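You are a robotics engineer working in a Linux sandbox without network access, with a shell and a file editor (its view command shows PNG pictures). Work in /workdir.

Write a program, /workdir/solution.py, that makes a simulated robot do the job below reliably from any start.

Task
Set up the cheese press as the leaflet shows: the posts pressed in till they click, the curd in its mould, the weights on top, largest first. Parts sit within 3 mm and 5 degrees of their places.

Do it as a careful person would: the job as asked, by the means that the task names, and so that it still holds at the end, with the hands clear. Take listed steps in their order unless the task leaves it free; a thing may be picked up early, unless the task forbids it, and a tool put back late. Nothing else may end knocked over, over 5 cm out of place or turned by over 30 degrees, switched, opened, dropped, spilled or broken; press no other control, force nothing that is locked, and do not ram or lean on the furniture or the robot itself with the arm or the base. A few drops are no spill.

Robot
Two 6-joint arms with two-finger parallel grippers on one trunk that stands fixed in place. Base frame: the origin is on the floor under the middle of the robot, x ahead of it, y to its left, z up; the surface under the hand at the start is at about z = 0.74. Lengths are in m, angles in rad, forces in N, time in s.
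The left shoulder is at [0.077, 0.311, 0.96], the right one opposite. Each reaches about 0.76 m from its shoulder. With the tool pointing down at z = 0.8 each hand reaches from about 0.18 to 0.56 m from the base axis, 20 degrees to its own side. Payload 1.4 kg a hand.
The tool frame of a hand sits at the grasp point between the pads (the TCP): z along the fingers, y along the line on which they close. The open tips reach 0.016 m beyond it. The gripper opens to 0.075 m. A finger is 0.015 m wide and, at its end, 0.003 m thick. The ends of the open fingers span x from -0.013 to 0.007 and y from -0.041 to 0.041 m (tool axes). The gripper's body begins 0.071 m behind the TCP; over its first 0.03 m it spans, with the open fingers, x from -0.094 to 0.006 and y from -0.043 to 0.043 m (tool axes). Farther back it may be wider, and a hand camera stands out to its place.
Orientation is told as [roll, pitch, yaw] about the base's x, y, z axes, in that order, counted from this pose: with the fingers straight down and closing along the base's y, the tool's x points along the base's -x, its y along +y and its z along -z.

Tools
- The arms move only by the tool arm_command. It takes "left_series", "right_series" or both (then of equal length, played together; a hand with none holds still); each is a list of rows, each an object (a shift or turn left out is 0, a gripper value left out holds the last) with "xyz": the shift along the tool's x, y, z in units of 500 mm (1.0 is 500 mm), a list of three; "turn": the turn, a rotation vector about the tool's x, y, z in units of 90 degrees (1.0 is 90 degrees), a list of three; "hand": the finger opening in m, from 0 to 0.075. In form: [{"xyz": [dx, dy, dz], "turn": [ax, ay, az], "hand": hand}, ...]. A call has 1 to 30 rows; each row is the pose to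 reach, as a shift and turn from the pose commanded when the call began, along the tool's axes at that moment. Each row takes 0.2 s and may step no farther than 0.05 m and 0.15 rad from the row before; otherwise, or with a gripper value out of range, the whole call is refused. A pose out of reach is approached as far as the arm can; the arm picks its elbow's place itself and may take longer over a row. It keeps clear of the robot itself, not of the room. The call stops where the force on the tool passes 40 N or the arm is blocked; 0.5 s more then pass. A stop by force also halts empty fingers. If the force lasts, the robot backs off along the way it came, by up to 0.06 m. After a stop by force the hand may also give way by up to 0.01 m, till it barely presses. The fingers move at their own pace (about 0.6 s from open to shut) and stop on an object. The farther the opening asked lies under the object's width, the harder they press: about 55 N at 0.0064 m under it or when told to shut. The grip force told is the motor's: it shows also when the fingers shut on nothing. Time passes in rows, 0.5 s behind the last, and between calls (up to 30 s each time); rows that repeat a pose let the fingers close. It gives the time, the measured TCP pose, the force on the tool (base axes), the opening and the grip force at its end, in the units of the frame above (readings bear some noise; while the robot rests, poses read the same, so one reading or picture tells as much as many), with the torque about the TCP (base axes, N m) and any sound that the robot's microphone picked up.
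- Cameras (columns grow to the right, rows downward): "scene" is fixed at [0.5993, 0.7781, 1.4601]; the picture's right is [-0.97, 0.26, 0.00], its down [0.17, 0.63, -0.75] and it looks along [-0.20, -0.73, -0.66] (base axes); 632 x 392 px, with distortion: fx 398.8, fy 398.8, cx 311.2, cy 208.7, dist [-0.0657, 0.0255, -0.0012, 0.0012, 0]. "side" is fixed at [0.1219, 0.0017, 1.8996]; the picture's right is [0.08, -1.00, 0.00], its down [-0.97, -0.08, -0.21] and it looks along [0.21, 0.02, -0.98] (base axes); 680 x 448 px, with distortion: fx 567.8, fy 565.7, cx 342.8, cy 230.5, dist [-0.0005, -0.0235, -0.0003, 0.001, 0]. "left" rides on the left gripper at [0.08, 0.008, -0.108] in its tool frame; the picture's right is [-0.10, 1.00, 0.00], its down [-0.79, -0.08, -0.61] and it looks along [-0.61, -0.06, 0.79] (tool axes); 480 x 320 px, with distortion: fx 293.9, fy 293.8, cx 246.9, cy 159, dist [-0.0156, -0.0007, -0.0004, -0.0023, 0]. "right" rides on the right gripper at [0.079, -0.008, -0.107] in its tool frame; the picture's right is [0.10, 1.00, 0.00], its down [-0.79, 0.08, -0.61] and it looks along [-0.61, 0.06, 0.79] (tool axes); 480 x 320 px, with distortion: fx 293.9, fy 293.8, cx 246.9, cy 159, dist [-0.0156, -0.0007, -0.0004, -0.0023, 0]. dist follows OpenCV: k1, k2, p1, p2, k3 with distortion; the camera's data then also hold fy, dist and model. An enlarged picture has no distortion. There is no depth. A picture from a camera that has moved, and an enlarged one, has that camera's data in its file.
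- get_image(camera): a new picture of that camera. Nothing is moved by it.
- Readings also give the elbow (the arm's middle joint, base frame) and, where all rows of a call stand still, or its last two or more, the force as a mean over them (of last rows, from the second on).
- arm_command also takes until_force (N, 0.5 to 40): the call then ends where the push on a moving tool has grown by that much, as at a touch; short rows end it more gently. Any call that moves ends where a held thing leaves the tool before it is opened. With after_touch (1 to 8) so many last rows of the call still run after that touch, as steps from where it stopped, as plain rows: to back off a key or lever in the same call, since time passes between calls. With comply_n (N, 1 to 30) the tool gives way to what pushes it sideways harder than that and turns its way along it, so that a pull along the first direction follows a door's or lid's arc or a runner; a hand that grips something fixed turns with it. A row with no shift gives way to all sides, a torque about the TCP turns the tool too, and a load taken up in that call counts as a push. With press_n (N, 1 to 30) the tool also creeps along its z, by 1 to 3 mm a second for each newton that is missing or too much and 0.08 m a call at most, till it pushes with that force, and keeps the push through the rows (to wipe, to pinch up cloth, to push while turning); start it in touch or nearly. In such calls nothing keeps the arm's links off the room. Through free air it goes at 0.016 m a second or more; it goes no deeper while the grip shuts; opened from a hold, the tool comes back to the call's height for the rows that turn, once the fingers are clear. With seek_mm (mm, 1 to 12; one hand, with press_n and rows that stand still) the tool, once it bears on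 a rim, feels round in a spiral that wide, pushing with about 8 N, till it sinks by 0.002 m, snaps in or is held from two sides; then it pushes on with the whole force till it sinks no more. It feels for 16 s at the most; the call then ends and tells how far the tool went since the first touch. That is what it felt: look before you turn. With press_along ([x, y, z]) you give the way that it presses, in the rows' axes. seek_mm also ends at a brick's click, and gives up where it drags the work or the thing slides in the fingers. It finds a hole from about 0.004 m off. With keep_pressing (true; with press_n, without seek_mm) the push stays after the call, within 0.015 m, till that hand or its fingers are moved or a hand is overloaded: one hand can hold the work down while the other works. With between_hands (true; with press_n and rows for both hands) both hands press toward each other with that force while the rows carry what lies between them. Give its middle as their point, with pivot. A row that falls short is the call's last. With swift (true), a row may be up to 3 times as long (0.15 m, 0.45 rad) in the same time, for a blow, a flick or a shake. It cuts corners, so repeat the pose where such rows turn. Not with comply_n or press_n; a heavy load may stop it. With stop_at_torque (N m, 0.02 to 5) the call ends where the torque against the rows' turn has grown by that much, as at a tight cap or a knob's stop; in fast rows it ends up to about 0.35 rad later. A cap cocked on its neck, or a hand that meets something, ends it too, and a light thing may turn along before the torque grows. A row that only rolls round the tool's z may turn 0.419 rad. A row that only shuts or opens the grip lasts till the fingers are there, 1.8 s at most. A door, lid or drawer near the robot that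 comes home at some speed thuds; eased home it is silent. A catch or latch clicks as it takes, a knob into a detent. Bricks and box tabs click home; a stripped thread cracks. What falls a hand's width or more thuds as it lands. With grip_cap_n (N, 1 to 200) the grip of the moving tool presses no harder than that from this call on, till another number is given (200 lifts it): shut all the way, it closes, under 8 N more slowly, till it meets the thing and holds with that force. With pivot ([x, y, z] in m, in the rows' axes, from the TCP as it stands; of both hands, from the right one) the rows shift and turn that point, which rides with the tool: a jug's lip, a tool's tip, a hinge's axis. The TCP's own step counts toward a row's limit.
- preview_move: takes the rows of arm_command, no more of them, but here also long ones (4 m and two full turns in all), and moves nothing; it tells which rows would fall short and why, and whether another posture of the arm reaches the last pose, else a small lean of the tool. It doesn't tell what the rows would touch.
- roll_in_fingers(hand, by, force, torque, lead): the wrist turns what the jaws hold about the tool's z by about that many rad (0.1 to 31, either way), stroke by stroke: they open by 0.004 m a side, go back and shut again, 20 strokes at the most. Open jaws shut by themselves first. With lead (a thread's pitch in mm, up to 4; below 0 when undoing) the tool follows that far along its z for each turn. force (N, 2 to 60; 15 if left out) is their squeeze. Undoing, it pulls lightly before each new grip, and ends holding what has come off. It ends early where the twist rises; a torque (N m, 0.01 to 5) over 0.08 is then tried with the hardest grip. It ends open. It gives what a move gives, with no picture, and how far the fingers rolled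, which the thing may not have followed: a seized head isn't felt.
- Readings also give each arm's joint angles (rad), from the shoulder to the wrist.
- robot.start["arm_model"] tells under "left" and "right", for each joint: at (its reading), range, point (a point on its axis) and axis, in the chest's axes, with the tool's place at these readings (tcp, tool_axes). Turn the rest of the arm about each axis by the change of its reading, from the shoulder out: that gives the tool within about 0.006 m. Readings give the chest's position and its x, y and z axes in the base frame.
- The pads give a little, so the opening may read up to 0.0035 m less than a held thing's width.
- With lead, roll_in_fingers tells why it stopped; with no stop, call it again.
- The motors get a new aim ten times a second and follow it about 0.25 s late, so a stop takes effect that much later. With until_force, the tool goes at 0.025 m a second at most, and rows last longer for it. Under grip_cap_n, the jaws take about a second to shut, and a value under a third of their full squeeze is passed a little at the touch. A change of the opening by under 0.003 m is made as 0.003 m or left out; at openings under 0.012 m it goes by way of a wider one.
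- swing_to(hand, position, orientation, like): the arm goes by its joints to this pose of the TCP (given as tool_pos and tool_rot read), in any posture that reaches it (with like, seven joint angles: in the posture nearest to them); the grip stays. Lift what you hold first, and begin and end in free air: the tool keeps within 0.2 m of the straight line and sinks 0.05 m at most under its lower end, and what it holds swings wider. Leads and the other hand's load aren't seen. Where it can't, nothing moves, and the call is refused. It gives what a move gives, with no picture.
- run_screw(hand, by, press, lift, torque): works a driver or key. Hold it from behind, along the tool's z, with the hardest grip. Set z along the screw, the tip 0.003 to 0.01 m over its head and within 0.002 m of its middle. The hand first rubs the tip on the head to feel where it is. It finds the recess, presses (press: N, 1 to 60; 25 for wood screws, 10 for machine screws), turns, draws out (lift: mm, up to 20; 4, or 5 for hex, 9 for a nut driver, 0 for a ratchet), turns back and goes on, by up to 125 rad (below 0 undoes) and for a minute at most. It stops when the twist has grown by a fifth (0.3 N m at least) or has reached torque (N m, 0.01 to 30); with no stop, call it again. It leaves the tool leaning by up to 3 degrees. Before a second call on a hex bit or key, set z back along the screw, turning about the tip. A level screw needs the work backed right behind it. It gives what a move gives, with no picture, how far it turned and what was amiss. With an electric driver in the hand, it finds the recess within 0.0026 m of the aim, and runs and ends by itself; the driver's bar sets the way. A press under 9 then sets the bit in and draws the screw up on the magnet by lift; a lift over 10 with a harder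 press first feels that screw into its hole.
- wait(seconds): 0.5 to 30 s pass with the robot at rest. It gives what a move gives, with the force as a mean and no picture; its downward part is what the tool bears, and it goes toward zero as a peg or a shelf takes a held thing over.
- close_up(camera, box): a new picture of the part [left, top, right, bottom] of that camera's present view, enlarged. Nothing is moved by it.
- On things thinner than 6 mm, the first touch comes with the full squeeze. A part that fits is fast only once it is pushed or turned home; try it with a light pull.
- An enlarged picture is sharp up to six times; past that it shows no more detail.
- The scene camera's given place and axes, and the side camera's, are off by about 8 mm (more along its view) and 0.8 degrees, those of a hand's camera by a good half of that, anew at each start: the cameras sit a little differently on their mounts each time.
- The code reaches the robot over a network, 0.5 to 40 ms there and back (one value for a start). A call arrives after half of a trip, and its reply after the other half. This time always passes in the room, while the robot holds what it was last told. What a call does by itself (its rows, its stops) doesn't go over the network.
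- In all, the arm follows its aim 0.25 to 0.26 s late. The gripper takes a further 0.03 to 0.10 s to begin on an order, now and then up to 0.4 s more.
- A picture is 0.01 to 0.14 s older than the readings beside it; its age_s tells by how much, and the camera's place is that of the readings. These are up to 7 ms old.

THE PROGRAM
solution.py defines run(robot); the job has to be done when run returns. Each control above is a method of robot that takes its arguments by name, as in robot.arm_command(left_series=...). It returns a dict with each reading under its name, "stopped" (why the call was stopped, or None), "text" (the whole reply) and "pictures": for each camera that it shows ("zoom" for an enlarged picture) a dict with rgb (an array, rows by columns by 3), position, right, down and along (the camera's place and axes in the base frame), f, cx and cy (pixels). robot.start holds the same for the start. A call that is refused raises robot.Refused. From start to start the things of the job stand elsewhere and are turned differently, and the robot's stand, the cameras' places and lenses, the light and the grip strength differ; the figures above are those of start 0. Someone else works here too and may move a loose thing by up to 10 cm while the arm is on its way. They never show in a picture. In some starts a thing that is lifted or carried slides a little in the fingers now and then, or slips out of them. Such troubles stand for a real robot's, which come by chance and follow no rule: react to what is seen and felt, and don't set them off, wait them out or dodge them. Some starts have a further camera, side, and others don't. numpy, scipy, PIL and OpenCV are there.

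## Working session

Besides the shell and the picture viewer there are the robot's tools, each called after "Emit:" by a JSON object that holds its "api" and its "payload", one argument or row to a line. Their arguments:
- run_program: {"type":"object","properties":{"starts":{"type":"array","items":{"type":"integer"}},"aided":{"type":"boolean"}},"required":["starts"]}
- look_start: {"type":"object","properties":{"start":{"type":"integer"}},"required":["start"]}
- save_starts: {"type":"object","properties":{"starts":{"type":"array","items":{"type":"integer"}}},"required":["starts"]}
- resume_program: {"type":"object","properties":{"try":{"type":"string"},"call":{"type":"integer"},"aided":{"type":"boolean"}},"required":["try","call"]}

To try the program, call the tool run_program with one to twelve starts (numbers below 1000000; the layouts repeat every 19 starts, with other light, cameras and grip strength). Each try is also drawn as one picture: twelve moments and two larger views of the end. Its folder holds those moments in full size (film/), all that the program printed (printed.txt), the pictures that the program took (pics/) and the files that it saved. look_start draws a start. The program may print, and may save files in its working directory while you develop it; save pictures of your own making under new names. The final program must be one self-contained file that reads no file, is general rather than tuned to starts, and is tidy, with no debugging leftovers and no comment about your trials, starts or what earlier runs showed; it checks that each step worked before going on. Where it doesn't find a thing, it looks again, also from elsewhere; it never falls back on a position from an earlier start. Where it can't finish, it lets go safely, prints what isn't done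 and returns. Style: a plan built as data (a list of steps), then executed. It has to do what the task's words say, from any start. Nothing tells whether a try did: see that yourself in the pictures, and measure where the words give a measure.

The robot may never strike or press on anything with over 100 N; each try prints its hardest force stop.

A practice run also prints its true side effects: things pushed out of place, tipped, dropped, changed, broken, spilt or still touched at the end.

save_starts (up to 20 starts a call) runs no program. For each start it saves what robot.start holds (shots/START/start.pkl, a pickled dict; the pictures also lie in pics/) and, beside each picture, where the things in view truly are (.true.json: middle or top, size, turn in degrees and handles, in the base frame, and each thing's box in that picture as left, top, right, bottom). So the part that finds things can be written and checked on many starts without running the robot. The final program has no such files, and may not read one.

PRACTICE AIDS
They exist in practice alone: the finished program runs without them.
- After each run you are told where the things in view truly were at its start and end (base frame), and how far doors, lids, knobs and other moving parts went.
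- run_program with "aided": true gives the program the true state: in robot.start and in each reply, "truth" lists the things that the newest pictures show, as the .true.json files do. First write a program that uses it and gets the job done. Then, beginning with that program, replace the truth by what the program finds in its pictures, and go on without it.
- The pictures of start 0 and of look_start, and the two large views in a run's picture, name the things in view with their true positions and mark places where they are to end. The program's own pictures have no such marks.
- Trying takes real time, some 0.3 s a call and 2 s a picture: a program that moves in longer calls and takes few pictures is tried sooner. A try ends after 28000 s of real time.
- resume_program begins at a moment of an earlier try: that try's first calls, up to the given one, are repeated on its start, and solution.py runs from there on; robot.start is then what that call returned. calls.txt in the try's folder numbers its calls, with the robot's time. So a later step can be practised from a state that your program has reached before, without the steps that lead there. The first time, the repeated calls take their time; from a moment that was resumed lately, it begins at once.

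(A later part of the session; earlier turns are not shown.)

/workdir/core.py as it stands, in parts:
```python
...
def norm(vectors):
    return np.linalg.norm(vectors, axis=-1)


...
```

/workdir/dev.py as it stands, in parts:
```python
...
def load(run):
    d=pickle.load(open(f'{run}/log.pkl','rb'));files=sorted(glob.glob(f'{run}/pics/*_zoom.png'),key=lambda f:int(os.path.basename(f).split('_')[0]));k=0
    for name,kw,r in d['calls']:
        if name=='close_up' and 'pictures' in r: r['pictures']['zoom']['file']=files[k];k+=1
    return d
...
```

```bash
cd /workdir && sed -n 290,570p src/j_job.py; cat devlog.py
```

```text
            if self.holder:
                self.set_down(self.holder, self.origin)
        for arm in self.arms:
            with suppress(Trouble):
                self.rest(arm)

    def seat(self, step):
        return self.base.pose @ pose(np.array(step.seat) * MM)

    def site(self, step):
        return Site(raised(self.seat(step), step.drop * MM), (step.mouth - step.drop + 20) * MM,
                    [self.base] + self.seated, step.part == 'the plate')

    def put(self, step):
        if not self.holder:
            if self.is_there(step):
                return
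            self.take(step.part, self.site(step))
        arm = self.holder
        self.bring(arm, step)
        self.let_go(arm)
        if not self.inspect(arm, step):
            raise Trouble('it does not sit as it should')

    def is_there(self, step):
        """Where a part was let go or lost over its seat, look again whether it sits there."""
        part, seat = self.things.get(step.part), self.seat(step)
        if not part or norm(part.place[:2] - seat[:2, 3]) > 0.015:
            return False
        part.pose, arm = pose(seat[:3, 3], seat[:3, :3]), self.nearer(part.place)
        self.rest(self.other(arm))
        if not self.regard(arm, part.middle, 0.26, arm.bearing(part.place), 20 * DEG):
            return False
        self.post_watcher(arm, part, part.pose, arm.tool)
        return self.inspect(arm, step)

    # ------------------------------------------------------------ taking a part

    def take(self, name, site):
        """Pick a part up so that it can go to a site; where it lies badly for that, move it to an open place first."""
        grasp, view = self.look_over(name, site)
        part = self.things[name]
        if grasp.score < 0.15:
            place = self.open_place(grasp.arm, part)
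            self.note('staged', place.pose[:3, 3] * 1e3)
            self.grasp(plan_grasp(grasp.arm, part, place, self.obstacles), part, view)
            self.lift(grasp.arm)
            self.set_down(grasp.arm, place.pose @ plan_spin(grasp.arm, place, self.obstacles))
            grasp, view = self.look_over(name, site)
            part = self.things[name]
        self.grasp(grasp, part, view)
        self.lift(grasp.arm)

    def open_place(self, arm, part):
        """A site on the table, amid where the parts were laid out, with room round it."""
        steps = np.arange(-0.12, 0.13, 0.02)
        places = np.array([(*(self.middles[arm][:2] + step), BOARD + MM) for step in itertools.product(steps, steps)])
        room = clearance(places[:, None] + 0.02 * Z, part.shape.size, [t for t in self.scenery if t is not part])
        cost = norm(places - self.middles[arm]) + 6 * np.maximum(0.03 - room, 0)
        cost += 2 * np.maximum(0.28 - norm(places[:, :2] - arm.axis[:2]), 0)
        return Site(pose(places[cost.argmin()]), 0.05, [FLOOR])

    def look_over(self, name, site):
        """Look at a part from above with the arm that suits it best; give that arm's grasp and its view."""
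        for _ in range(3):
            part = self.things.get(name)
            if part:
                grasp = plan_grasp(self.nearer(part.place), part, site, self.obstacles)
                if grasp.score < 0.15:
                    farther = plan_grasp(self.other(grasp.arm), part, site, self.obstacles)
                    grasp = farther if farther.score > 0.3 else grasp
                arm, tool = grasp.arm, part.pose @ grasp.tool
                self.rest(self.other(arm))
                arm.drift = np.eye(4)
                if self.regard(arm, part.middle, 0.24 + part.shape.size, np.arctan2(-tool[0, 1], tool[1, 1]), 10 * DEG):
                    view = arm.look(apply(part.pose, part.shape.skin * 1.5))
                    if self.spot(part, [view], 6 * MM):
                        return plan_grasp(arm, part, site, self.obstacles), view
            self.search(name)
        raise Trouble('it is not seen well enough')

    def grasp(self, grasp, part, *views):
        """Come down on a part, looking at it on the way, and shut the fingers on it."""
        arm, hold = grasp.arm, HOLDS[part.shape]
        self.note('grasp', grasp)
        if grasp.score < 0:
            raise Trouble('there is no way to take it')
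        arm.set_fingers(hold.opening * MM)
        self.go(arm, raised(part.pose @ grasp.tool, 0.055))
        for heights in ((0.025, 0), (0,)):
            if not self.spot(part, [arm.look(apply(part.pose, part.shape.skin * 1.2)), *views], 3 * MM):
                raise Trouble('it is not where it was')
            for height in heights:
                goal = raised(part.pose @ grasp.tool, height)
                if norm(arm.miss(goal)[:3]) > 1.5 * MM:
                    arm.settle(goal, 1.5 * MM, 1.5 * MM + 0.1 * height, tries=4)
        arm.set_fingers(0, grip_cap_n=hold.force)
        self.note('closed', arm)
        if not max(hold.width - 5, 1) < arm.opening / MM < hold.width + 3:
            arm.set_fingers(hold.opening * MM)
            raise Trouble('the fingers did not shut on it')
        arm.held, arm.grip, self.origin = part, inv(arm.tool) @ part.pose, part.pose
        arm.grip[1, 3] = inv(grasp.tool)[1, 3]

    def lift(self, arm):
        """Lift a part, and see how it lies in the fingers."""
        part = arm.held
        for each in self.arms:
            each.sounds = ''
        arm.settle(raised(arm.tool, 0.055), 4 * MM, 5 * MM, tries=3)
        self.check_grip(arm, [arm.look(apply(part.pose, part.shape.skin * 1.2))], arm.hand)

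    def check_grip(self, arm, views, hand):
        """Follow a part that has slid or swung in the fingers."""
        part = arm.held
        quality = refit(part, views, self.scenery + [hand] * (len(views) > 1), hand.pose, IN_FINGERS, SWINGS)
        self.note('grip', arm, quality, inv(hand.pose) @ part.pose)
        width = HOLDS[part.shape].width
        if arm.opening / MM < max(width - 7, 0.5) or (quality < 0.35 and width < 7):
            arm.lose()
        if quality < 0.35:
            part.pose = arm.tool @ arm.grip
            raise Trouble('it is not seen in the fingers')
        arm.grip = inv(hand.pose) @ part.pose

    def set_down(self, arm, place):
        """Set the part in hand down at a pose on the table."""
        tool = place @ inv(arm.grip)
        self.rest(self.other(arm))
        self.go(arm, raised(tool, 0.05))
        for height in (0.025, 0):
            arm.settle(raised(tool, height), 1.2 * MM, 1.5 * MM, tries=4)
        self.let_go(arm)

    def let_go(self, arm):
        """Open the fingers, and rise from the part."""
        part, arm.held = arm.held, None
        arm.set_fingers(HOLDS[part.shape].release * MM)
        arm.lead = np.zeros(6)
        arm.move(above(arm, arm.tool, arm.tool[2, 3] + 0.045), pace=0.5)

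    # ------------------------------------------------------------ seating it

    def post_watcher(self, arm, part, mouth, tool):
        """Bring the idle hand to where it sees a part at its guide's mouth past the working hand."""
        watcher, target = self.other(arm), mouth[:3, 3]
        blocks = [(thing, 2 * MM) for thing in self.scenery + [Thing(arm.hand.shape, tool)] if thing is not part]
        points = apply(raised(mouth, 5 * MM), part.shape.skin)
        heading = watcher.bearing(target) + (0, 40, -40)[self.tries % 3] * DEG
        tools = vantages(watcher, target, 0.32, heading, 30 * DEG, self.obstacles, arm, tool)[:120]
        own = target - apply(tool, arm.mount[:3, 3])

        def worth(rank):
            eye = apply(tools[rank], watcher.mount[:3, 3])
            across = norm(np.cross(own, target - eye)) / norm(own) / norm(target - eye)
            return unhidden(points, eye, blocks, np.ones(len(points), bool)).mean() + across - 0.002 * rank

        self.go(watcher, *tools[sorted(range(len(tools)), key=worth, reverse=True)[:60:6]])

    def measure(self, arm, step, reach):
        """Look with both hands; correct what is known of the hands, the part and its guide. Give the part's quality."""
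        watcher, part, guide = self.other(arm), self.things[step.part], self.things[step.guide]
        points = np.vstack([apply(thing.pose, thing.shape.skin) for thing in (part, self.base)])
        hand, views = arm.hand, [arm.look(points), watcher.look(points)]
        before, others = [view.pose for view in views], self.scenery + [hand]
        things = list(dict.fromkeys([self.base, guide]))

        def freedoms():
            moving = [views[0], hand] + [part] * bool(arm.held)
            return ([Freedom(moving, hand.pose, spread(2, 0.4)), Freedom([views[1]], views[1].pose, spread(2, 0.3))]
                    + [loose(thing, 0.7, 0.3) for thing in things[1:]])

        if fit(things, views, freedoms(), others, reach).quality(self.base) < 0.55:
            raise Astray('the base is not where it was')
        if arm.held:
            self.check_grip(arm, views, hand)
        else:
            fit([part], views, [loose(part, 2, 3)], others, 4 * MM)
        own = Freedom([part], hand.pose, IN_FINGERS) if arm.held else loose(part, 2, 3)
        match = fit([part] + things, views, freedoms() + [own], others, 2 * MM)
        self.note('measure', arm, step, match, [part] + things, views, hand)
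        for each, view, told in zip((arm, watcher), views, before):
            each.drift = view.pose @ inv(told) @ each.drift
        if arm.held:
            arm.grip = inv(hand.pose) @ part.pose
        return match.quality(part)

    def line_up(self, arm, step, place, askew=1.3 * DEG):
        """Bring the part in hand to a pose, by the readings and by sight."""
        for _ in range(4):
            self.note('settled', arm.settle(place() @ inv(arm.grip), 0.7 * MM, 1.5 * MM, tries=7, askew=askew))
            self.measure(arm, step, 2 * MM)
            if norm(arm.held.place[:2] - place()[:2, 3]) < MM and lean(arm.held.pose) < 1.15 * askew:
                break

    def bring(self, arm, step):
        """Carry the part over its seat, line it up with its guide, lower it, and centre it on the base."""
        part, guide = arm.held, self.things[step.guide]
        spin = plan_spin(arm, self.site(step), self.obstacles)

        def place(height):
            aside = (guide.place - self.base.place) * [1, 1, 0] * (height > step.drop + 3)
            return pose(aside + Z * height * MM) @ self.seat(step) @ spin

        self.rest(self.other(arm))
        self.go(arm, place(step.mouth + 22) @ inv(arm.grip))
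        self.post_watcher(arm, part, place(step.mouth), place(step.mouth) @ inv(arm.grip))
        self.measure(arm, step, 5 * MM)
        heights = np.linspace(step.mouth - 1, step.drop + 2.5, 2 + int((step.mouth - step.drop - 3.5) / 7))
        for _ in range(DIPS):
            self.line_up(arm, step, lambda: place(step.mouth + 3.5))
            if arm.descend([place(height) @ inv(arm.grip) for height in heights]):
                break
            self.note('caught', (part.place - self.seat(step)[:3, 3]) * 1e3, np.array(arm.reply[arm.side + '_force']))
        else:
            raise Trouble('it is caught on the way down')
        if part.shape in (DISH, MOULD, CURD, FOLLOWER, PUSHER):
            self.line_up(arm, step, lambda: place(step.drop + 2.5))
        arm.settle(place(step.drop) @ inv(arm.grip), 2 * MM, 1.2 * MM, tries=3)
        self.note('down', arm, step)
        self.measure(arm, step, 2 * MM)
        offset = (part.place - place(step.drop)[:3, 3]) / MM
        if offset[2] > step.slack + 0.5 or norm(offset[:2]) > 4:
            arm.lead = np.zeros(6)
            raise Trouble('it does not go into its place')

    def inspect(self, arm, step):
        """Tell whether a part sits in its place."""
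        part, seat = self.things[step.part], self.seat(step)
        part.pose = raised(part.pose, seat[2, 3] - part.place[2])
        quality = self.measure(arm, step, 2.5 * MM)
        offset = (part.place - seat[:3, 3]) / MM
        sits = quality > 0.45 and max(norm(offset[:2]), abs(offset[2])) < step.slack and lean(part.pose) < 5 * DEG * step.slack / 3
        if sits:
            part.pose = pose([*part.place[:2], seat[2, 3]], swing(part.pose[:3, 2], Z) @ part.pose[:3, :3])
            if step.drop:
                part.pose = pose([*self.things[step.guide].place[:2], seat[2, 3]])
            self.seated.append(part)
        return sits

    # ------------------------------------------------------------ pressing it home

    def press(self, step):
        """Take hold of a part anew with the nearer arm, and push till it clicks."""
        part = self.things[step.part]
        arm, site = self.nearer(part.place), Site(part.pose, 0.01, [self.base] + self.seated, aligned=True)
        if not self.clicked:
            self.rest(self.other(arm))
            self.grasp(plan_grasp(arm, part, site, self.obstacles), part)
            for force in step.forces:
                with suppress(Stopped):
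                    arm.push(force)
                self.note('pushed', force, (part.place - site.pose[:3, 3]) * 1e3)
                if self.clicked or part.place[2] < site.pose[2, 3] - 0.02:
                    break
            self.let_go(arm)
            part.pose = site.pose
        if not self.clicked:
            raise Trouble('it did not click')


def run(robot):
    worker, steps = Worker(robot), leaflet_steps(HOLES)
    try:
        worker.learn()
        worker.note('learnt')
        left_shoulder = apply(inv(worker.base.pose), worker.arms[0].axis)[:2] / MM
        steps = leaflet_steps(sorted(HOLES, key=lambda hole: -norm(hole - left_shoulder)))
        while steps:
            worker.note('step', steps[0])
            worker.do(steps[0])
            steps.pop(0)
    except (Trouble, robot.Refused) as trouble:
        print(f'Stopped: {trouble}. Not done:', '; '.join(map(str, steps)))
    worker.finish()
import pickle as _pickle, time as _time, traceback as _tb
_L = open('notes.txt', 'w')
def _say(*a): print(*a, file=_L, flush=True)
np.set_printoptions(precision=1, suppress=True, linewidth=200)
class Logged:
    def __init__(s, robot):
        s._r = robot; s.start = robot.start; s.Refused = robot.Refused; s.calls = []
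    def __getattr__(s, name):
        f = getattr(s._r, name)
        def call(**kw):
            try: r = f(**kw)
            except s.Refused as e:
                s.calls.append((name, kw, {'refused': str(e)})); raise
            d = dict(r)
            if d.get('pictures'): d['pictures'] = {k: {a: b for a, b in p.items() if a != 'rgb'} for k, p in d['pictures'].items()}
            s.calls.append((name, kw, d))
            odd = {k: v for k, v in d.items() if name != 'close_up' and v and not k.startswith(('left_', 'right_', 'chest', 'text', 'pictures', 'truth')) and k != 't' and 'joints allow' not in k and 'so far' not in k}
            if odd: _say('   #%d' % len(s.calls), {k: str(v)[:110] for k, v in odd.items() if not k.startswith('stopped in')})
            return r
        return call
_K = np.array([1e3] * 3 + [57.3] * 3)
def _note(self, kind, *a):
    n = '#%d' % len(self.arms[0].robot.calls)
    if kind == 'spot': _say(n, 'spot q %.2f c %.2f' % (a[0], a[3]), (a[2].middle - a[1].middle) * 1e3, 'lean %.1f z %.1f' % (lean(a[2].pose) / DEG, a[2].place[2] * 1e3))
    elif kind == 'closed': _say(n, 'closed %.1f mm %.1f N' % (a[0].opening * 1e3, a[0].reply[a[0].side + '_finger_force']))
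    elif kind == 'grasp': _say(n, 'grasp', a[0].arm.side, 'score %.2f tilt %.0f h %.0f' % (a[0].score, np.degrees(np.arcsin(a[0].tool[2, 0])) * -1, a[0].tool[2, 3] * 1e3))
    elif kind == 'grip':
        g = gap(a[2], a[0].grip) * _K
        if norm(g) > 4 or a[1] < 0.7: _say(n, 'grip q %.2f' % a[1], g, 'open %.1f' % (a[0].opening * 1e3))
    elif kind == 'measure':
        arm, step, m, things, views, hand = a; part = things[0]
        _say(n, 'meas' if arm.held else 'insp', ' '.join('%d/%d' % tuple(m.count(t, [v])) for t in things for v in views), 'hand', (gap(hand.pose, arm.tool) * _K)[:3],
             'off', (part.place - self.seat(step)[:3, 3]) * 1e3, 'lean %.1f' % (lean(part.pose) / DEG))
    elif kind == 'settled': _say(n, 'settled', a[0][:3] * 1e3)
    elif kind == 'down': _say(n, kind, (apply(a[0].tool, a[0].grip[:3, 3]) - self.seat(a[1])[:3, 3]) * 1e3, 'F', np.array(a[0].reply[a[0].side + '_force']))
    elif kind == 'pressing':
        r = a[0].reply; q = backward(a[0].axis, a[0].reading); W = np.r_[r[a[0].side + '_force'], r[a[0].side + '_wrist_torque']]
        _say(n, kind, a[0].miss(a[1]) * _K, 'W', W, 'lag', ((backward(a[0].axis, a[0].aim) - q) * 1e3).round(), 'tau', -jacobian(a[0].axis, q).T @ W)
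    elif kind == 'step': _say(n, '=====', type(a[0]).__name__, a[0].part)
    elif kind == 'learnt':
        _say(' '.join('%s %s/%.0f' % (k, (t.middle * 1e3).round().astype(int), lean(t.pose) / DEG) for k, t in self.things.items()))
    else: _say(n, kind, *[x for x in a if isinstance(x, (str, float, int, np.ndarray))])
Workplace.note = _note
_run = run
def run(robot):
    r = Logged(robot); t = _time.time(); c = _time.process_time()
    try: _run(r)
    except Exception: print('CRASH', _tb.format_exc()[-200:]); _say(_tb.format_exc())
    finally:
        print('calls', len(r.calls), 'real', round(_time.time() - t), 'cpu', round(_time.process_time() - c))
        _pickle.dump({'start': r.start, 'calls': r.calls}, open('log.pkl', 'wb'))
```

```bash
cd /workdir && ls runs | tr '\n' ' ' && ls runs/017_* -d && ls runs/017_77* && cat t14.py && cat replay.py | head -50 && cat fake.py && du -sh runs && df -h . | tail -1
```

```text
002_start4 003_start0 004_start0 004_start1 004_start7 005_start0 006_start20 006_start21 006_start22 007_start23 007_start24 007_start25 007_start27 007_start28 007_start29 007_start30 007_start31 007_start34 007_start35 007_start36 007_start37 008_start38 008_start40 008_start42 008_start48 009_start40 010_start40 010_start41 011_start57 011_start59 011_start60 011_start61 011_start62 011_start63 012_start63 013_start63 014_start63 015_start63 016_start63 017_start77 017_start79 017_start82 017_start83 017_start85 017_start86 017_start87 017_start90 017_start91 017_start92 017_start93 017_start94 018_start0 019_start0 020_start91 020_start93 020_start94 021_start93 021_start94 runs/017_start77
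runs/017_start79
runs/017_start82
runs/017_start83
runs/017_start85
runs/017_start86
runs/017_start87
runs/017_start90
runs/017_start91
runs/017_start92
runs/017_start93
runs/017_start94ls: cannot access 'runs/017_77*': No such file or directory
```

```bash
cd /workdir && ls runs/017_start77 && cat t14.py && cat replay.py | head -60 && cat fake.py && cat dev.py && du -sh runs && df -h . | tail -1
```

```text
calls.txt
film
film.png
log.pkl
notes.txt
pics
printed.txt
sol.py
solution.py
"""measured offset before release and truth before/after, for the round parts"""
import pickle,glob,re,sys,numpy as np
np.set_printoptions(precision=1,suppress=True,linewidth=200)
KEY={'the dish':'dish','the mould':'mould','the curd':'curd','the follower':'follower','the pusher':'pusher'}
for part in sys.argv[2:]:
  part='the '+part
  for run in sorted(glob.glob('/workdir/runs/%s_*'%sys.argv[1])):
    d=pickle.load(open(run+'/log.pkl','rb'));cur=None;last=None
    def truth(c):
        T={t['name']:t for t in d['calls'][c-1][2].get('truth',[])+d['calls'][c-2][2].get('truth',[])}
        try: t=[v for k,v in T.items() if KEY[part] in k][0];return ((np.array(t['centre'])-T['cheese press base']['centre'])*1e3).round().astype(int),t['tilt']
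        except Exception: return None
    for l in open(run+'/notes.txt'):
        if '=====' in l: cur=l.split('Put ')[-1].strip()
        if cur!=part: continue
        if ' grasp ' in l: g=l.split('grasp')[1].strip()
        m=re.match(r'#(\d+) (meas|insp).* off (\[.*\]) lean (.*)',l)
        if m and m[2]=='meas': last=m
        elif m and last: print(part[4:],run[-2:],g[:1],g[-12:],'meas',last[3],last[4],'true',*truth(int(last[1])) or '','| insp',m[3],'true',*truth(int(m[1])) or '')
"""Replay a logged run through a solution file. usage: replay(run, sol, hook); fits are recorded in FITS with the call number."""
import pickle,glob,os,sys,copy,numpy as np,types,cv2
from PIL import Image
class Done(BaseException): pass
class Replayer:
    class Refused(Exception): pass
    def __init__(s,run,until=10**9):
        d=pickle.load(open(f'{run}/log.pkl','rb'));s.start=d['start'];s.log=d['calls'];s.calls=[];s.until=until
        files=sorted(glob.glob(f'{run}/pics/*_zoom.png'),key=lambda f:int(os.path.basename(f).split('_')[0]));k=0
        for name,kw,r in s.log:
            if name=='close_up' and 'pictures' in r: r['pictures']['zoom']['file']=files[k];k+=1
    def __getattr__(s,name):
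        def call(**kw):
            i=len(s.calls)
            if i>=min(len(s.log),s.until): raise Done
            n,k,r=s.log[i]
            if n!=name: print('DIVERGED at',i+1,n,name);raise Done
            s.calls.append(0)
            if 'refused' in r: raise s.Refused(r['refused'])
            if n=='close_up':
                p=dict(r['pictures']['zoom']);p['rgb']=np.array(Image.open(p['file']).convert('RGB'));return dict(r,pictures={'zoom':p})
            return r
        return call
def module(path):
    src=open(path).read()
    if 'import pickle as _pickle' in src: src=src[:src.index('import pickle as _pickle')]
    m=types.ModuleType('sol');sys.modules['sol']=m;exec(compile(src,path,'exec'),m.__dict__);return m
def record(run,sol,until=10**9,since=0):
    m=module(sol);r=Replayer(run,until);F=[];fit=m.fit
    def snap(xs): return [copy.copy(x) for x in xs]
    def spy(things,views,freedoms,others=(),reach=0.005):
        if len(r.calls)<since: return fit(things,views,freedoms,others,reach)
        before=snap(things),snap(views);match=fit(things,views,freedoms,others,reach)
        F.append(dict(call=len(r.calls),who=sys._getframe(1).f_code.co_name,before=before,things=snap(things),views=snap(views),others=snap([o for o in others if o not in things]),q=[match.quality(t) for t in things]));return match
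    m.fit=spy
    try: m.run(r)
    except Done: pass
    except Exception as e: print('ended:',repr(e))
    return m,F,r
def paint(m,f,i,scale=1,crop=None):
    v=f['views'][i];im=cv2.resize(v.rgb,None,fx=scale,fy=scale,interpolation=cv2.INTER_CUBIC)
    for t in f['things']:
        for p in m.outline(t,v,f['others']+f['things'])[1]: cv2.circle(im,tuple(np.round(((p+0.5)*scale-0.5)*16).astype(int).tolist()),12,(255,0,255),-1,cv2.LINE_AA,4)
    if crop is not None:
        c=((v.project(crop[0])+.5)*scale).astype(int);h=crop[1];im=np.pad(im,((h,h),(h,h),(0,0)))[c[1]:c[1]+2*h,c[0]:c[0]+2*h]
    return im
# offline smoke test: a robot with perfect joints and black pictures, true things put in by hand
from tplan import *
import core
core.print=lambda *a:None
class Fake:
    class Refused(Exception): pass
    def __init__(s,start):
        s.start=start;s.state=dict(start);s.state['stopped']=None;s.calls=[];s.T={};s.rows=0
        for k in('left','right'): s.T[k]=pose(start[k+'_tool_pos'],Rotation.from_euler('xyz',start[k+'_tool_rot']).as_matrix()@FINGERS_DOWN)
        s.M={k:inv(s.T[k])@View(start['pictures'][k]).pose for k in s.T}
    def arm_command(s,**kw):
        s.calls.append(kw)
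        for k in s.T:
            T0=s.T[k]
            for r in kw.get(k+'_series',[]):
                T=T0@pose(np.array(r.get('xyz',[0,0,0]))*.5,turn(np.array(r.get('turn',[0.,0,0]))*np.pi/2));g=gap(T,s.T[k]);s.rows+=1
                assert norm(g[:3])<=0.05 and norm(g[3:])<=0.15,g
                s.T[k]=T
                if 'hand' in r: s.state[k+'_gripper_width']=r['hand'] or s.width
            s.state[k+'_tool_pos']=s.T[k][:3,3];s.state[k+'_tool_rot']=Rotation.from_matrix(s.T[k][:3,:3]@FINGERS_DOWN).as_euler('xyz')
        return dict(s.state)
    def close_up(s,camera,box):
        s.calls.append(box);C=s.T[camera]@s.M[camera];z=480/(box[2]-box[0])
        return {'pictures':{'zoom':dict(rgb=np.zeros((320,480,3),np.uint8),f=294*z,cx=(247-box[0])*z,cy=(159-box[1])*z,position=C[:3,3],right=C[:3,0],down=C[:3,1],along=C[:3,2])}}
def one(s):
    r=Fake(pickle.load(open(f'shots/{s}/start.pkl','rb')));P=Worker(r);W=world(s);t=time.time();o=[]
    for a in P.arms: a.move(a.station(*REST))
    P.things={'the '+{'large':'large weight','middle':'middle weight','small':'small weight'}.get(k,k) if 'post' not in k else f'post {int(k[4])+1}':v for k,v in W.items()}
    far=max(W['rack'].place[0],W['base'].place[0])/MM+45
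    P.fixtures.append(Thing(Convex([(x,y,z) for y in(-300,300) for x,z in((far,740),(far+135,1010),(far+400,1010),(far+400,740))]),np.eye(4)))
    P.middles={a:np.array([.4,.28*a.outward,.75]) for a in P.arms}
    P.spot=lambda *a:True;P.check_grip=lambda *a:None;P.measure=lambda *a:1
    def note(k,*a):
        if k=='pushed': P.arms[0].sounds='snap'
        if k=='grasp' and a[0].score<0.6: o.append(f'{step.part} g{a[0].score:.1f}')
        if k=='closed' and type(step) is Put and a[0].side!=('left' if step.part[4:8] not in('plat','larg','midd','smal') else 'right'): o.append(f'{step.part} by {a[0].side}')
        if k in('trouble','staged'): o.append(f'{step.part} {k} {a[0] if a else ""}')
    P.note=note
    holes=sorted(HOLES,key=lambda h:-norm(apply(W['base'].pose,np.r_[h,0]*MM)-P.arms[0].axis))
    for step in leaflet_steps(holes):
        r.width=HOLDS[P.things[step.part].shape].width*MM
        try: P.do(step)
        except Trouble as e: o.append(f'FAIL {e}');break
    return f'{s} {list(dict.fromkeys(o))} calls {len(r.calls)} t {time.time()-t:.0f}'
if __name__=='__main__':
    with mp.Pool(2) as P:
        for l in P.imap(one,eval(sys.argv[1])): print(l,flush=True)
import pickle,glob,os,numpy as np
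from PIL import Image
from core import *
np.set_printoptions(precision=2,suppress=True,linewidth=190)
def load(run):
    d=pickle.load(open(f'{run}/log.pkl','rb'));files=sorted(glob.glob(f'{run}/pics/*_zoom.png'),key=lambda f:int(os.path.basename(f).split('_')[0]));k=0
    for name,kw,r in d['calls']:
        if name=='close_up' and 'pictures' in r: r['pictures']['zoom']['file']=files[k];k+=1
    return d
def picture(r):
    p=dict(r['pictures']['zoom']);p['rgb']=np.array(Image.open(p['file']).convert('RGB'));return p
class Stub:
    def __init__(s,start): s.start=start
def views_of(d):
    arms={s:Arm(Stub(d['start']),s) for s in('left','right')};out={s:[] for s in arms}
    for name,kw,r in d['calls']:
        if name=='close_up':
            a=arms[kw['camera']];v=View(picture(r));v.joints=backward(a.axis,v.pose@inv(a.told_mount));v.hand=a.hand.shape;out[a.side].append(a.locate(v))
        elif 'left_tool_pos' in r:
            for a in arms.values(): a.take(r)
    return arms,out
def draw(view,things,others=(),scale=1,color=(255,0,255)):
    im=cv2.resize(view.rgb,None,fx=scale,fy=scale,interpolation=cv2.INTER_CUBIC)
    for t in things:
        for p in outline(t,view,list(others)+list(things))[1]: cv2.circle(im,tuple(np.round(((p+0.5)*scale-0.5)*16).astype(int).tolist()),12,color,-1,cv2.LINE_AA,4)
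    return im
def sheet(ims,cols,out='v/a.png',labels=None,scale=1):
    h=max(i.shape[0] for i in ims);w=max(i.shape[1] for i in ims)
    ims=[np.ascontiguousarray(np.pad(i,((0,h-i.shape[0]),(0,w-i.shape[1]),(0,0)))) for i in ims]
    if labels:
        for i,l in zip(ims,labels): cv2.putText(i,str(l),(3,14),0,0.45,(255,0,0),1,cv2.LINE_AA)
    ims+=[ims[0]*0]*(-len(ims)%cols)
    M=np.vstack([np.hstack(ims[i:i+cols]) for i in range(0,len(ims),cols)])
    Image.fromarray(cv2.resize(M,None,fx=scale,fy=scale,interpolation=cv2.INTER_AREA)).save('/workdir/'+out)
def true_thing(start,name,i=0):
    return [t for t in start['truth'] if name in t['name']][i]
def calibrated(run,cal=pickle.load(open('/workdir/cal.pkl','rb'))):
    d=load(run);arms,V=views_of(d);S,A,base=cal[run]
    for k,a in arms.items():
        a.errors,a.mount,a.stand=A[k]
        for v in V[k]: a.locate(v)
    b=true_thing(d['start'],'base');yaw=np.arctan2(base[1,0],base[0,0]);yaw+=np.radians((b['yaw']-np.degrees(yaw)+90)%180-90)
    d['toworld']=base@inv(pose([*b['centre'][:2],TABLE],about(Z,yaw)));d['base']=base
    return d,arms,V
RUNS=sorted(glob.glob('runs/00[67]_*'))
1.9G	runs
/dev/vda        252G  3.3G   78G   5% /
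```

```bash
cd /workdir && cat > t18.py <<'EOF'
"""moves by the other worker, from truth in the logs"""
import pickle,glob,sys,numpy as np
np.set_printoptions(precision=0,suppress=True,linewidth=200)
for run in sorted(sum([glob.glob('runs/%s_*'%r) for r in sys.argv[1:]],[])):
    try: d=pickle.load(open(run+'/log.pkl','rb'))
    except Exception: continue
    if not d['start'].get('truth'): continue
    last={};out=[];bases=[]
    for i,(n,kw,r) in enumerate([(0,0,d['start'])]+d['calls']):
        T=r.get('truth') or []
        for t in T:
            k=t['name'];c=np.array(t['centre'])*1e3
            if 'base' in k: bases.append(c)
            if 'post' in k and 'rack' not in k:
                continue
            if k in last and np.linalg.norm((c-last[k][1])[:2])>12 and abs(c[2]-last[k][1][2])<14 and c[2]<800 and np.linalg.norm(c[:2]-bases[-1][:2])>20:
                out.append('%s #%d-%d %s tilt %s'%(k[-14:],last[k][0],i,c-last[k][1],t.get('tilt')))
            last[k]=(i,c)
    print(run[5:],'base',np.ptp(bases,axis=0),out)
EOF
OMP_NUM_THREADS=1 python t18.py 007 008 010 011 017 020 | cut -c1-260; python - <<'EOF'
import pickle
d=pickle.load(open('/workdir/runs/017_start77/log.pkl','rb'))
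for t in d['start']['truth']: print(t)
EOF
```

```text
007_start23 base [0. 0. 0.] []
007_start24 base [0. 0. 0.] []
007_start25 base [0. 0. 0.] []
007_start27 base [0. 0. 0.] []
007_start28 base [0. 0. 0.] []
007_start29 base [0. 0. 0.] []
007_start30 base [0. 0. 0.] []
007_start31 base [0. 0. 0.] []
007_start34 base [0. 0. 0.] []
007_start35 base [0. 0. 0.] []
007_start36 base [0. 0. 0.] []
007_start37 base [0. 0. 0.] []
008_start38 base [0. 0. 0.] ['whey dish #106-107 [ 5. 22.  0.] tilt 0']
008_start40 base [0. 1. 0.] []
008_start42 base [0. 0. 0.] []
008_start48 base [0. 0. 0.] []
010_start40 base [0. 0. 0.] []
010_start41 base [0. 0. 0.] []
011_start57 base [0. 0. 0.] ['cheese mould #113-114 [26. 89.  0.] tilt 0']
011_start59 base [1. 0. 0.] ['round of curd #160-161 [-48. -34.   0.] tilt 0']
011_start60 base [0. 0. 0.] []
011_start61 base [0. 0. 0.] []
011_start62 base [2. 1. 0.] ['whey dish #89-90 [ 0. 49.  0.] tilt 0']
011_start63 base [0. 0. 0.] []
017_start77 base [0. 0. 0.] []
017_start79 base [ 5. 15.  0.] ['whey dish #86-87 [14. 34.  0.] tilt 0', 't cheese board #593-594 [23.  6.  0.] tilt 0', 't cheese board #596-597 [ 6. 12.  0.] tilt 0']
017_start82 base [0. 0. 0.] []
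017_start83 base [0. 0. 0.] []
017_start85 base [0. 0. 0.] []
017_start86 base [1. 0. 0.] []
017_start87 base [0. 0. 0.] []
017_start90 base [0. 0. 0.] []
017_start91 base [0. 1. 0.] []
017_start92 base [0. 0. 0.] []
017_start93 base [0. 0. 0.] []
017_start94 base [0. 0. 0.] ['l press weight #645-646 [-12.  -6.   0.] tilt 0']
020_start91 base [0. 0. 0.] ['pusher block #99-100 [13.  3.  3.] tilt 90', 'pusher block #105-106 [11.  5.  6.] tilt 120', 'pusher block #117-118 [ 17. -38.   1.] tilt 90', 'pusher block #119-120 [  5. -16.  -1.] tilt 90']
020_start93 base [0. 0. 0.] []
020_start94 base [0. 0. 0.] []
{'name': 'cheese press base', 'centre': [0.284, 0.072, 0.757], 'size': [0.21, 0.15, 0.035], 'yaw': 159.0, 'tilt': 0, 'foot_top_z': [0.74, 0.775]}
{'name': 'whey dish', 'centre': [0.277, 0.272, 0.76], 'size': [0.095, 0.095, 0.022], 'yaw': -93.0, 'tilt': 0, 'foot_top_z': [0.749, 0.771]}
{'name': 'cheese mould', 'centre': [0.381, 0.248, 0.777], 'size': [0.059, 0.059, 0.056], 'yaw': -93.0, 'tilt': 0, 'foot_top_z': [0.749, 0.805]}
{'name': 'round of curd', 'centre': [0.48, 0.508, 0.758], 'size': [0.05, 0.05, 0.037], 'yaw': -87.0, 'tilt': 0, 'foot_top_z': [0.74, 0.777]}
{'name': 'follower', 'centre': [0.273, 0.418, 0.762], 'size': [0.051, 0.051, 0.027], 'yaw': -10.0, 'tilt': 0, 'foot_top_z': [0.749, 0.776]}
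{'name': 'pusher block', 'centre': [0.379, 0.326, 0.765], 'size': [0.04, 0.038, 0.032], 'yaw': -179.0, 'tilt': 0, 'foot_top_z': [0.749, 0.781]}
{'name': 'pressing plate', 'centre': [0.441, -0.311, 0.799], 'size': [0.2, 0.14, 0.1], 'yaw': -60.0, 'tilt': 0, 'foot_top_z': [0.749, 0.849]}
{'name': 'large press weight', 'centre': [0.213, -0.237, 0.76], 'size': [0.058, 0.058, 0.026], 'yaw': -152.0, 'tilt': 14, 'foot_top_z': [0.737, 0.782]}
{'name': 'middle press weight', 'centre': [0.245, -0.33, 0.762], 'size': [0.05, 0.05, 0.027], 'yaw': -82.0, 'tilt': 0, 'foot_top_z': [0.749, 0.776]}
{'name': 'small press weight', 'centre': [0.276, -0.138, 0.762], 'size': [0.042, 0.042, 0.027], 'yaw': 39.0, 'tilt': 0, 'foot_top_z': [0.749, 0.776]}
{'name': 'press post', 'centre': [0.471, 0.416, 0.818], 'size': [0.014, 0.014, 0.139], 'yaw': -93.0, 'tilt': 0, 'foot_top_z': [0.749, 0.888]}
{'name': 'press post', 'centre': [0.467, 0.356, 0.818], 'size': [0.014, 0.014, 0.139], 'yaw': -93.0, 'tilt': 0, 'foot_top_z': [0.749, 0.888]}
{'name': 'press post', 'centre': [0.464, 0.296, 0.818], 'size': [0.014, 0.014, 0.139], 'yaw': -93.0, 'tilt': 0, 'foot_top_z': [0.749, 0.888]}
{'name': 'press post', 'centre': [0.46, 0.236, 0.818], 'size': [0.014, 0.014, 0.139], 'yaw': -93.0, 'tilt': 0, 'foot_top_z': [0.749, 0.888]}
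{'name': 'right cheese board', 'centre': [0.363, -0.215, 0.744], 'size': [0.25, 0.28, 0.009], 'yaw': -90.0, 'tilt': 0, 'foot_top_z': [0.74, 0.749]}
{'name': 'left cheese board', 'centre': [0.361, 0.332, 0.755], 'size': [0.25, 0.28, 0.031], 'yaw': -93.0, 'tilt': 0, 'foot_top_z': [0.74, 0.771]}
```

```bash
cd /workdir && cat runs/020_start91/notes.txt | cut -c1-200 | head -40; python - <<'EOF'
import pickle,numpy as np
d=pickle.load(open('/workdir/runs/020_start91/log.pkl','rb'))
last=None
for i,(n,kw,r) in enumerate(d['calls'],1):
    for t in r.get('truth') or []:
        if 'pusher' in t['name'] and (t['centre'],t['tilt'])!=last: last=(t['centre'],t['tilt']);print(i,n,last,r.get('left_tool_pos'),r.get('left_gripper_width'))
print([ (t['name'][:8],t['centre']) for t in d['start']['truth']])
EOF
```

```text
#86 spot q 0.87 c 0.82 [ 7.3  3.6 -0.9] lean 1.7 z 744.9
#86 grasp left score 1.00 tilt -0 h 38
#89 spot q 0.79 c 0.04 [3.7 3.2 5.2] lean 3.7 z 750.1
#92 grasp left score 1.00 tilt -0 h 38
#95 spot q 0.33 c 0.02 [6.2 4.9 6.5] lean 2.1 z 756.6
#98 grasp left score 1.00 tilt -0 h 38
#101 spot q 0.72 c 0.05 [6.  2.4 2.8] lean 2.9 z 752.9
#104 grasp left score 1.00 tilt -0 h 38
#107 spot q 0.58 c 0.31 [-9.4 -5.5 -8.9] lean 2.2 z 744.0
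#110 grasp left score 1.00 tilt -0 h 38
#113 spot q 0.70 c 0.15 [-9.  -3.9 -4.7] lean 0.6 z 748.1
#116 grasp left score 1.00 tilt -0 h 38
#119 spot q 0.21 c 0.02 [0.5 4.8 0.8] lean 21.6 z 750.2
   #120 {'left hand out of reach, approached as far as the arm can': "row 1 (row 1: the arm can't take that pose from this posture; short by 0.0 m and 0.07 rad)"}
Traceback (most recent call last):
  File "solution.py", line 1972, in _run
    w.grasp(Grasp(1,arm,tool),part)
    ~~~~~~~^^^^^^^^^^^^^^^^^^^^^^^^
  File "solution.py", line 1714, in grasp
    raise Trouble('it is not where it was')
<run_path>.Trouble: it is not where it was

During handling of the above exception, another exception occurred:

Traceback (most recent call last):
  File "solution.py", line 1946, in run
    try: _run(r)
         ~~~~^^^
  File "solution.py", line 1974, in _run
    print(k,e);w.back_off();continue
               ~~~~~~~~~~^^
  File "solution.py", line 1611, in back_off
    arm.set_fingers(arm.opening + 0.012)
    ~~~~~~~~~~~~~~~^^^^^^^^^^^^^^^^^^^^^
  File "solution.py", line 1963, in fingers
    if opening>0: return plain(opening,**o)
                         ~~~~~^^^^^^^^^^^^^
  File "solution.py", line 822, in set_fingers
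    self.play([{'hand': float(np.clip(opening, 0, OPEN))}] + [{}] * 3, **options)
    ~~~~~~~~~^^^^^^^^^^^^^^^^^^^^^^^^^^^^^^^^^^^^^^^^^^^^^^^^^^^^^^^^^^^^^^^^^^^^
1 arm_command ([0.439, 0.457, 0.765], 0) [0.2423, 0.4276, 0.9799] 0.075
100 arm_command ([0.452, 0.46, 0.768], 90) [0.4646, 0.5149, 0.7822] 0.0679
102 arm_command ([0.452, 0.461, 0.768], 90) [0.4683, 0.5168, 0.7726] 0.075
103 arm_command ([0.451, 0.46, 0.768], 90) [0.4493, 0.5067, 0.8276] 0.075
106 arm_command ([0.462, 0.465, 0.774], 120) [0.4631, 0.516, 0.8023] 0.0679
108 arm_command ([0.46, 0.461, 0.765], 180) [0.4676, 0.5146, 0.7895] 0.075
109 arm_command ([0.45, 0.456, 0.765], 180) [0.4512, 0.5035, 0.8478] 0.075
112 arm_command ([0.459, 0.459, 0.772], 153) [0.4621, 0.5152, 0.7984] 0.0679
113 close_up ([0.46, 0.459, 0.772], 152) None None
114 arm_command ([0.465, 0.459, 0.768], 90) [0.4655, 0.5159, 0.7782] 0.075
115 arm_command ([0.463, 0.458, 0.768], 90) [0.4463, 0.5064, 0.8342] 0.075
118 arm_command ([0.48, 0.42, 0.769], 90) [0.4715, 0.5202, 0.7792] 0.0679
119 close_up ([0.481, 0.418, 0.769], 90) None None
120 arm_command ([0.486, 0.402, 0.768], 90) [0.4722, 0.5215, 0.7752] 0.075
[('cheese p', [0.433, 0.111, 0.757]), ('whey dis', [0.326, 0.316, 0.76]), ('cheese m', [0.486, 0.347, 0.777]), ('round of', [0.565, 0.557, 0.758]), ('follower', [0.38, 0.455, 0.762]), ('pusher b', [0.439, 0.457, 0.765]), ('pressing', [0.518, -0.172, 0.799]), ('large pr', [0.381, -0.163, 0.762]), ('middle p', [0.305, -0.27, 0.761]), ('small pr', [0.393, -0.088, 0.762]), ('press po', [0.56, 0.47, 0.818]), ('press po', [0.56, 0.41, 0.818]), ('press po', [0.56, 0.35, 0.818]), ('press po', [0.56, 0.29, 0.818]), ('right ch', [0.456, -0.169, 0.744]), ('left che', [0.455, 0.38, 0.755])]
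```

```bash
cd /workdir && for d in runs/008_* runs/010_* runs/011_* runs/017_*; do echo "$(basename $d): $(grep -v '^calls' $d/printed.txt | cut -c1-70 | sort | uniq -c | tr '\n' ';' | tr -s ' ' | cut -c1-330)"; done; grep -h -A60 'Put the curd' runs/017_start8[235]/notes.txt | grep -E 'grip|meas|insp|=====' | cut -c1-150 | head -40
```

```text
008_start38:  1 ; 1 ~~~~~~~~~~^^^^^^; 1 ~~~~^^^; 1 place.place(step, place.pick(step)); 1 raise Trouble(f'the {step.part} is not where it was'); 1 try: _run(r); 1 File "solution.py", line 1362, in pick; 1 File "solution.py", line 1478, in run; 1 File "solution.py", line 1523, in run; 1 <run_path>.Trouble: the plate is not where it was; 1 CRA
008_start40:  1 ; 1 ~~~~~~~~~~^^^^^^; 1 ~~~~^^^; 1 place.place(step, place.pick(step)); 1 raise Trouble(f'the {step.part} is not where it was'); 1 try: _run(r); 1 File "solution.py", line 1362, in pick; 1 File "solution.py", line 1478, in run; 1 File "solution.py", line 1523, in run; 1 <run_path>.Trouble: the plate is not where it was; 1 CRA
008_start42:  1 ; 1 ~~~~~~~~~~^^^^^^; 1 ~~~~^^^; 1 place.place(step, place.pick(step)); 1 raise Trouble(f'the {step.part} is not where it was'); 1 try: _run(r); 1 File "solution.py", line 1362, in pick; 1 File "solution.py", line 1478, in run; 1 File "solution.py", line 1523, in run; 1 <run_path>.Trouble: the plate is not where it was; 1 CRA
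008_start48:  1 ; 1 place.place(step, place.pick(step)); 1 raise Trouble(f'the {arm.side} arm was stopped: {arm.reply["stoppe; 1 self.go(arm, tool_at(step.mouth + 20)); 1 ~~~~~~~^^^^^^^^^^^^^^^^^^^^^^^^^^^^^^^; 1 ~~~~~~~~~~~^^^^^^^^^^^^^^^^^^^^^^^^; 1 File "solution.py", line 1236, in go; 1 File "solution.py", line 1434, in place; 1 <run_pat
010_start41: 
011_start57:  1 ; 1 raise Trouble(f'could not {step}'); 1 worker.do(step); 1 ~~~~~~~~~^^^^^^; 1 File "solution.py", line 1474, in do; 1 <run_path>.Trouble: could not put the curd in its place; 1 CRASH on.py", line 1719, in run; 1 curd: it does not sit as it should; 5 curd: the fingers did not shut on it; 1 mould: it is not where it was;
011_start59:  1 ; 1 raise NotFound(f'the {name} is not to be found'); 1 self.search(name); 1 ~~~~~~~~~~~^^^^^^; 1 File "solution.py", line 1438, in search; 1 <run_path>.NotFound: the post 3 is not to be found; 1 CRASH ook_over; 1 curd: it is not where it was; 1 post 3: it is not where it was; 1 post 3: it slipped out of the left hand;
011_start60:  1 ; 1 raise NotFound(f'the {name} is not to be found'); 1 self.search(name); 1 ~~~~~~~~~~~^^^^^^; 1 File "solution.py", line 1438, in search; 1 <run_path>.NotFound: the post 1 is not to be found; 1 CRASH ook_over; 2 post 1: it does not go into its place; 1 post 1: it does not sit as it should;
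011_start61:  1 ; 1 raise Trouble(f'could not {step}'); 1 worker.do(step); 1 ~~~~~~~~~^^^^^^; 1 File "solution.py", line 1474, in do; 1 <run_path>.Trouble: could not put the curd in its place; 1 CRASH on.py", line 1719, in run; 1 curd: it does not sit as it should; 5 curd: the fingers did not shut on it;
011_start62:  1 dish: it is not where it was; 2 post 4: it did not click;
011_start63:  1 ; 1 raise Trouble(f'could not {step}'); 1 worker.do(step); 1 ~~~~~~~~~^^^^^^; 1 File "solution.py", line 1474, in do; 1 <run_path>.Trouble: could not press post 1 in till it clicks; 1 CRASH ", line 1719, in run; 6 post 1: it did not click;
017_start77:  1 Stopped: a pose was out of the right arm's reach. Not done: put the di;
017_start79:  1 Stopped: 7 tries have failed. Not done: put post 3 in its place; press; 2 post 3: a pose was out of the left arm's reach; 1 post 3: it does not go into its place; 1 post 3: it is caught on the way down; 2 post 3: the left arm was stopped; 1 post 3: the right arm finds no free way; 1 the dish: it is not where it was;
017_start82:  2 post 1: it is caught on the way down; 1 post 4: it is caught on the way down;
017_start83:  1 post 1: it does not sit as it should; 1 the mould: it slipped out of the left hand;
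017_start85:  1 Stopped: a pose was out of the right arm's reach. Not done: put the di;
017_start86:  1 post 3: it is caught on the way down;
017_start87:  1 post 4: it does not go into its place;
017_start90:  1 Stopped: a pose was out of the left arm's reach. Not done: put the dis;
017_start91:  2 post 4: it is caught on the way down;
017_start92:  1 Stopped: the pusher is not to be found. Not done: put the pusher in it; 1 the pusher: it is not seen well enough;
017_start93:  2 the pusher: a pose was out of the right arm's reach;
017_start94:  1 the small weight: it slipped out of the right hand;
#178 ===== Put the curd
#200 grip q 0.69 [ 1.6  0.8 -2.   0.2  1.  -0.4] open 48.5
#200 meas 75/93 47/60 58/60 155/158 76/102 120/123 hand [-0.9  0.4 -0.1] off [-2.5 -0.7 83.4] lean 0.2
#208 meas 69/91 53/68 89/98 171/177 75/98 89/102 hand [ 0.3 -1.  -0.4] off [-2.3 -0.5 53.2] lean 0.6
#215 meas 72/91 53/63 86/96 171/177 75/100 95/104 hand [-0.2 -0.1 -0.6] off [-0.3 -0.3 55.9] lean 0.3
#226 meas 44/59 31/41 96/102 176/182 77/95 92/105 hand [ 0.4 -0.   0.3] off [ 0.4 -0.6 40.7] lean 0.6
#230 meas 38/52 26/36 100/106 176/182 62/87 95/106 hand [ 0.2 -0.4 -0.3] off [ 1.2  1.  33.8] lean 0.7
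#234 insp 31/33 0/0 95/97 175/182 113/140 140/149 hand [ 0.  -0.5  0. ] off [ 0.6  0.  -2.7] lean 2.1
#234 ===== Put the follower
#249 grip q 0.68 [-1.2 -0.9  0.3  0.  -0.9  0.4] open 15.2
#253 meas 69/91 58/67 74/84 158/158 91/109 116/127 hand [ 0.2  0.1 -0.5] off [-2.3  2.6 45.8] lean 1.8
#261 meas 70/85 67/70 102/108 166/169 75/97 85/96 hand [-1.2 -1.7 -0.3] off [-2.5  0.4 17.7] lean 0.4
#265 meas 67/84 62/70 98/104 167/170 80/98 86/97 hand [-0.3 -0.3 -0. ] off [-1.   0.6 20.1] lean 0.2
#272 meas 28/34 21/22 110/113 167/170 90/118 110/121 hand [ 0.5 -0.1  0.9] off [0.5 0.5 4.3] lean 1.3
#277 meas 21/29 16/17 113/117 168/170 88/115 112/120 hand [ 0.9  1.8 -0.1] off [1.1 0.9 1.3] lean 1.4
#281 insp 46/59 40/47 90/109 168/170 121/146 125/130 hand [-0.7 -1.  -1.1] off [0.8 0.7 1. ] lean 0.6
#281 ===== Put the pusher
#300 meas 75/81 38/50 90/92 152/155 46/52 28/40 hand [-0.4 -0.  -0.2] off [ 1.4  2.2 38.8] lean 0.9
#308 meas 70/78 44/50 85/97 157/160 21/23 23/25 hand [ 0.3  0.1 -0.7] off [ 1.6  0.6 23.6] lean 0.1
#314 meas 67/75 35/40 97/103 157/159 8/13 5/5 hand [ 0.1 -0.5  0.3] off [ 0.5 -0.2  3.7] lean 0.4
#317 meas 62/74 27/32 98/104 156/159 11/13 4/4 hand [-0.2 -0.2  0.1] off [ 0.7 -0.6  0.6] lean 0.4
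#321 insp 99/108 59/71 75/78 157/159 12/20 5/5 hand [-0.9  0.2  0.4] off [ 0.9 -0.4  0.7] lean 1.1
#321 ===== Put post 1
#341 grip q 0.84 [ 3.3  0.9 -2.9 -0.1  1.   0.2] open 12.9
#341 meas 46/52 40/43 0/0 142/148 hand [-1.1 -0.  -0.6] off [-2.5  2.2 50.7] lean 0.4
#348 meas 43/50 42/46 16/17 145/151 hand [ 0.9  2.3 -1.7] off [ 1.1  1.7 20. ] lean 0.2
#352 meas 43/52 43/46 15/15 144/151 hand [ 1.1  1.2 -0.2] off [ 0.8  1.3 21.7] lean 0.1
#179 ===== Put the curd
#197 meas 82/100 43/63 91/97 169/170 98/105 114/119 hand [-0.4  1.   0. ] off [-0.8 -1.7 79.8] lean 1.7
#203 meas 74/98 54/71 97/111 183/186 96/98 88/97 hand [ 1.6  0.8 -0.4] off [-1.5 -2.6 55.9] lean 2.0
#207 meas 74/97 55/75 96/112 184/185 93/97 96/97 hand [-2.1 -0.1 -2. ] off [-3.7 -2.3 55.2] lean 0.9
#213 meas 73/97 49/70 95/109 184/186 96/99 93/100 hand [ 0.6 -0.7  1.6] off [-1.4 -2.1 57.9] lean 0.4
#219 grip q 0.66 [-0.3 -0.1  0.2  0.5  0.6 -0.1] open 48.9
#219 meas 53/69 31/46 108/122 187/190 84/87 82/90 hand [-0.1 -0.3  0.5] off [ 1.2  0.2 37.7] lean 1.6
#222 grip q 0.69 [ 0.4 -0.1 -0.8  0.9 -0.3 -0.2] open 48.9
#222 meas 46/63 31/44 108/123 188/189 83/86 76/87 hand [ 0.8  0.7 -0.4] off [ 0.5  0.5 35.3] lean 1.3
#226 grip q 0.68 [ 0.1 -0.5  0.1  0.3 -0.  -0. ] open 48.9
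#226 meas 48/63 27/44 109/123 189/190 83/86 81/88 hand [0.2 0.7 0.4] off [ 1.   0.2 35.2] lean 0.8
#230 insp 46/54 0/0 134/144 188/190 140/150 133/140 hand [-0.6 -1.8 -0.7] off [ 4.3 -0.8 -3.1] lean 1.9
#230 ===== Put the follower
```

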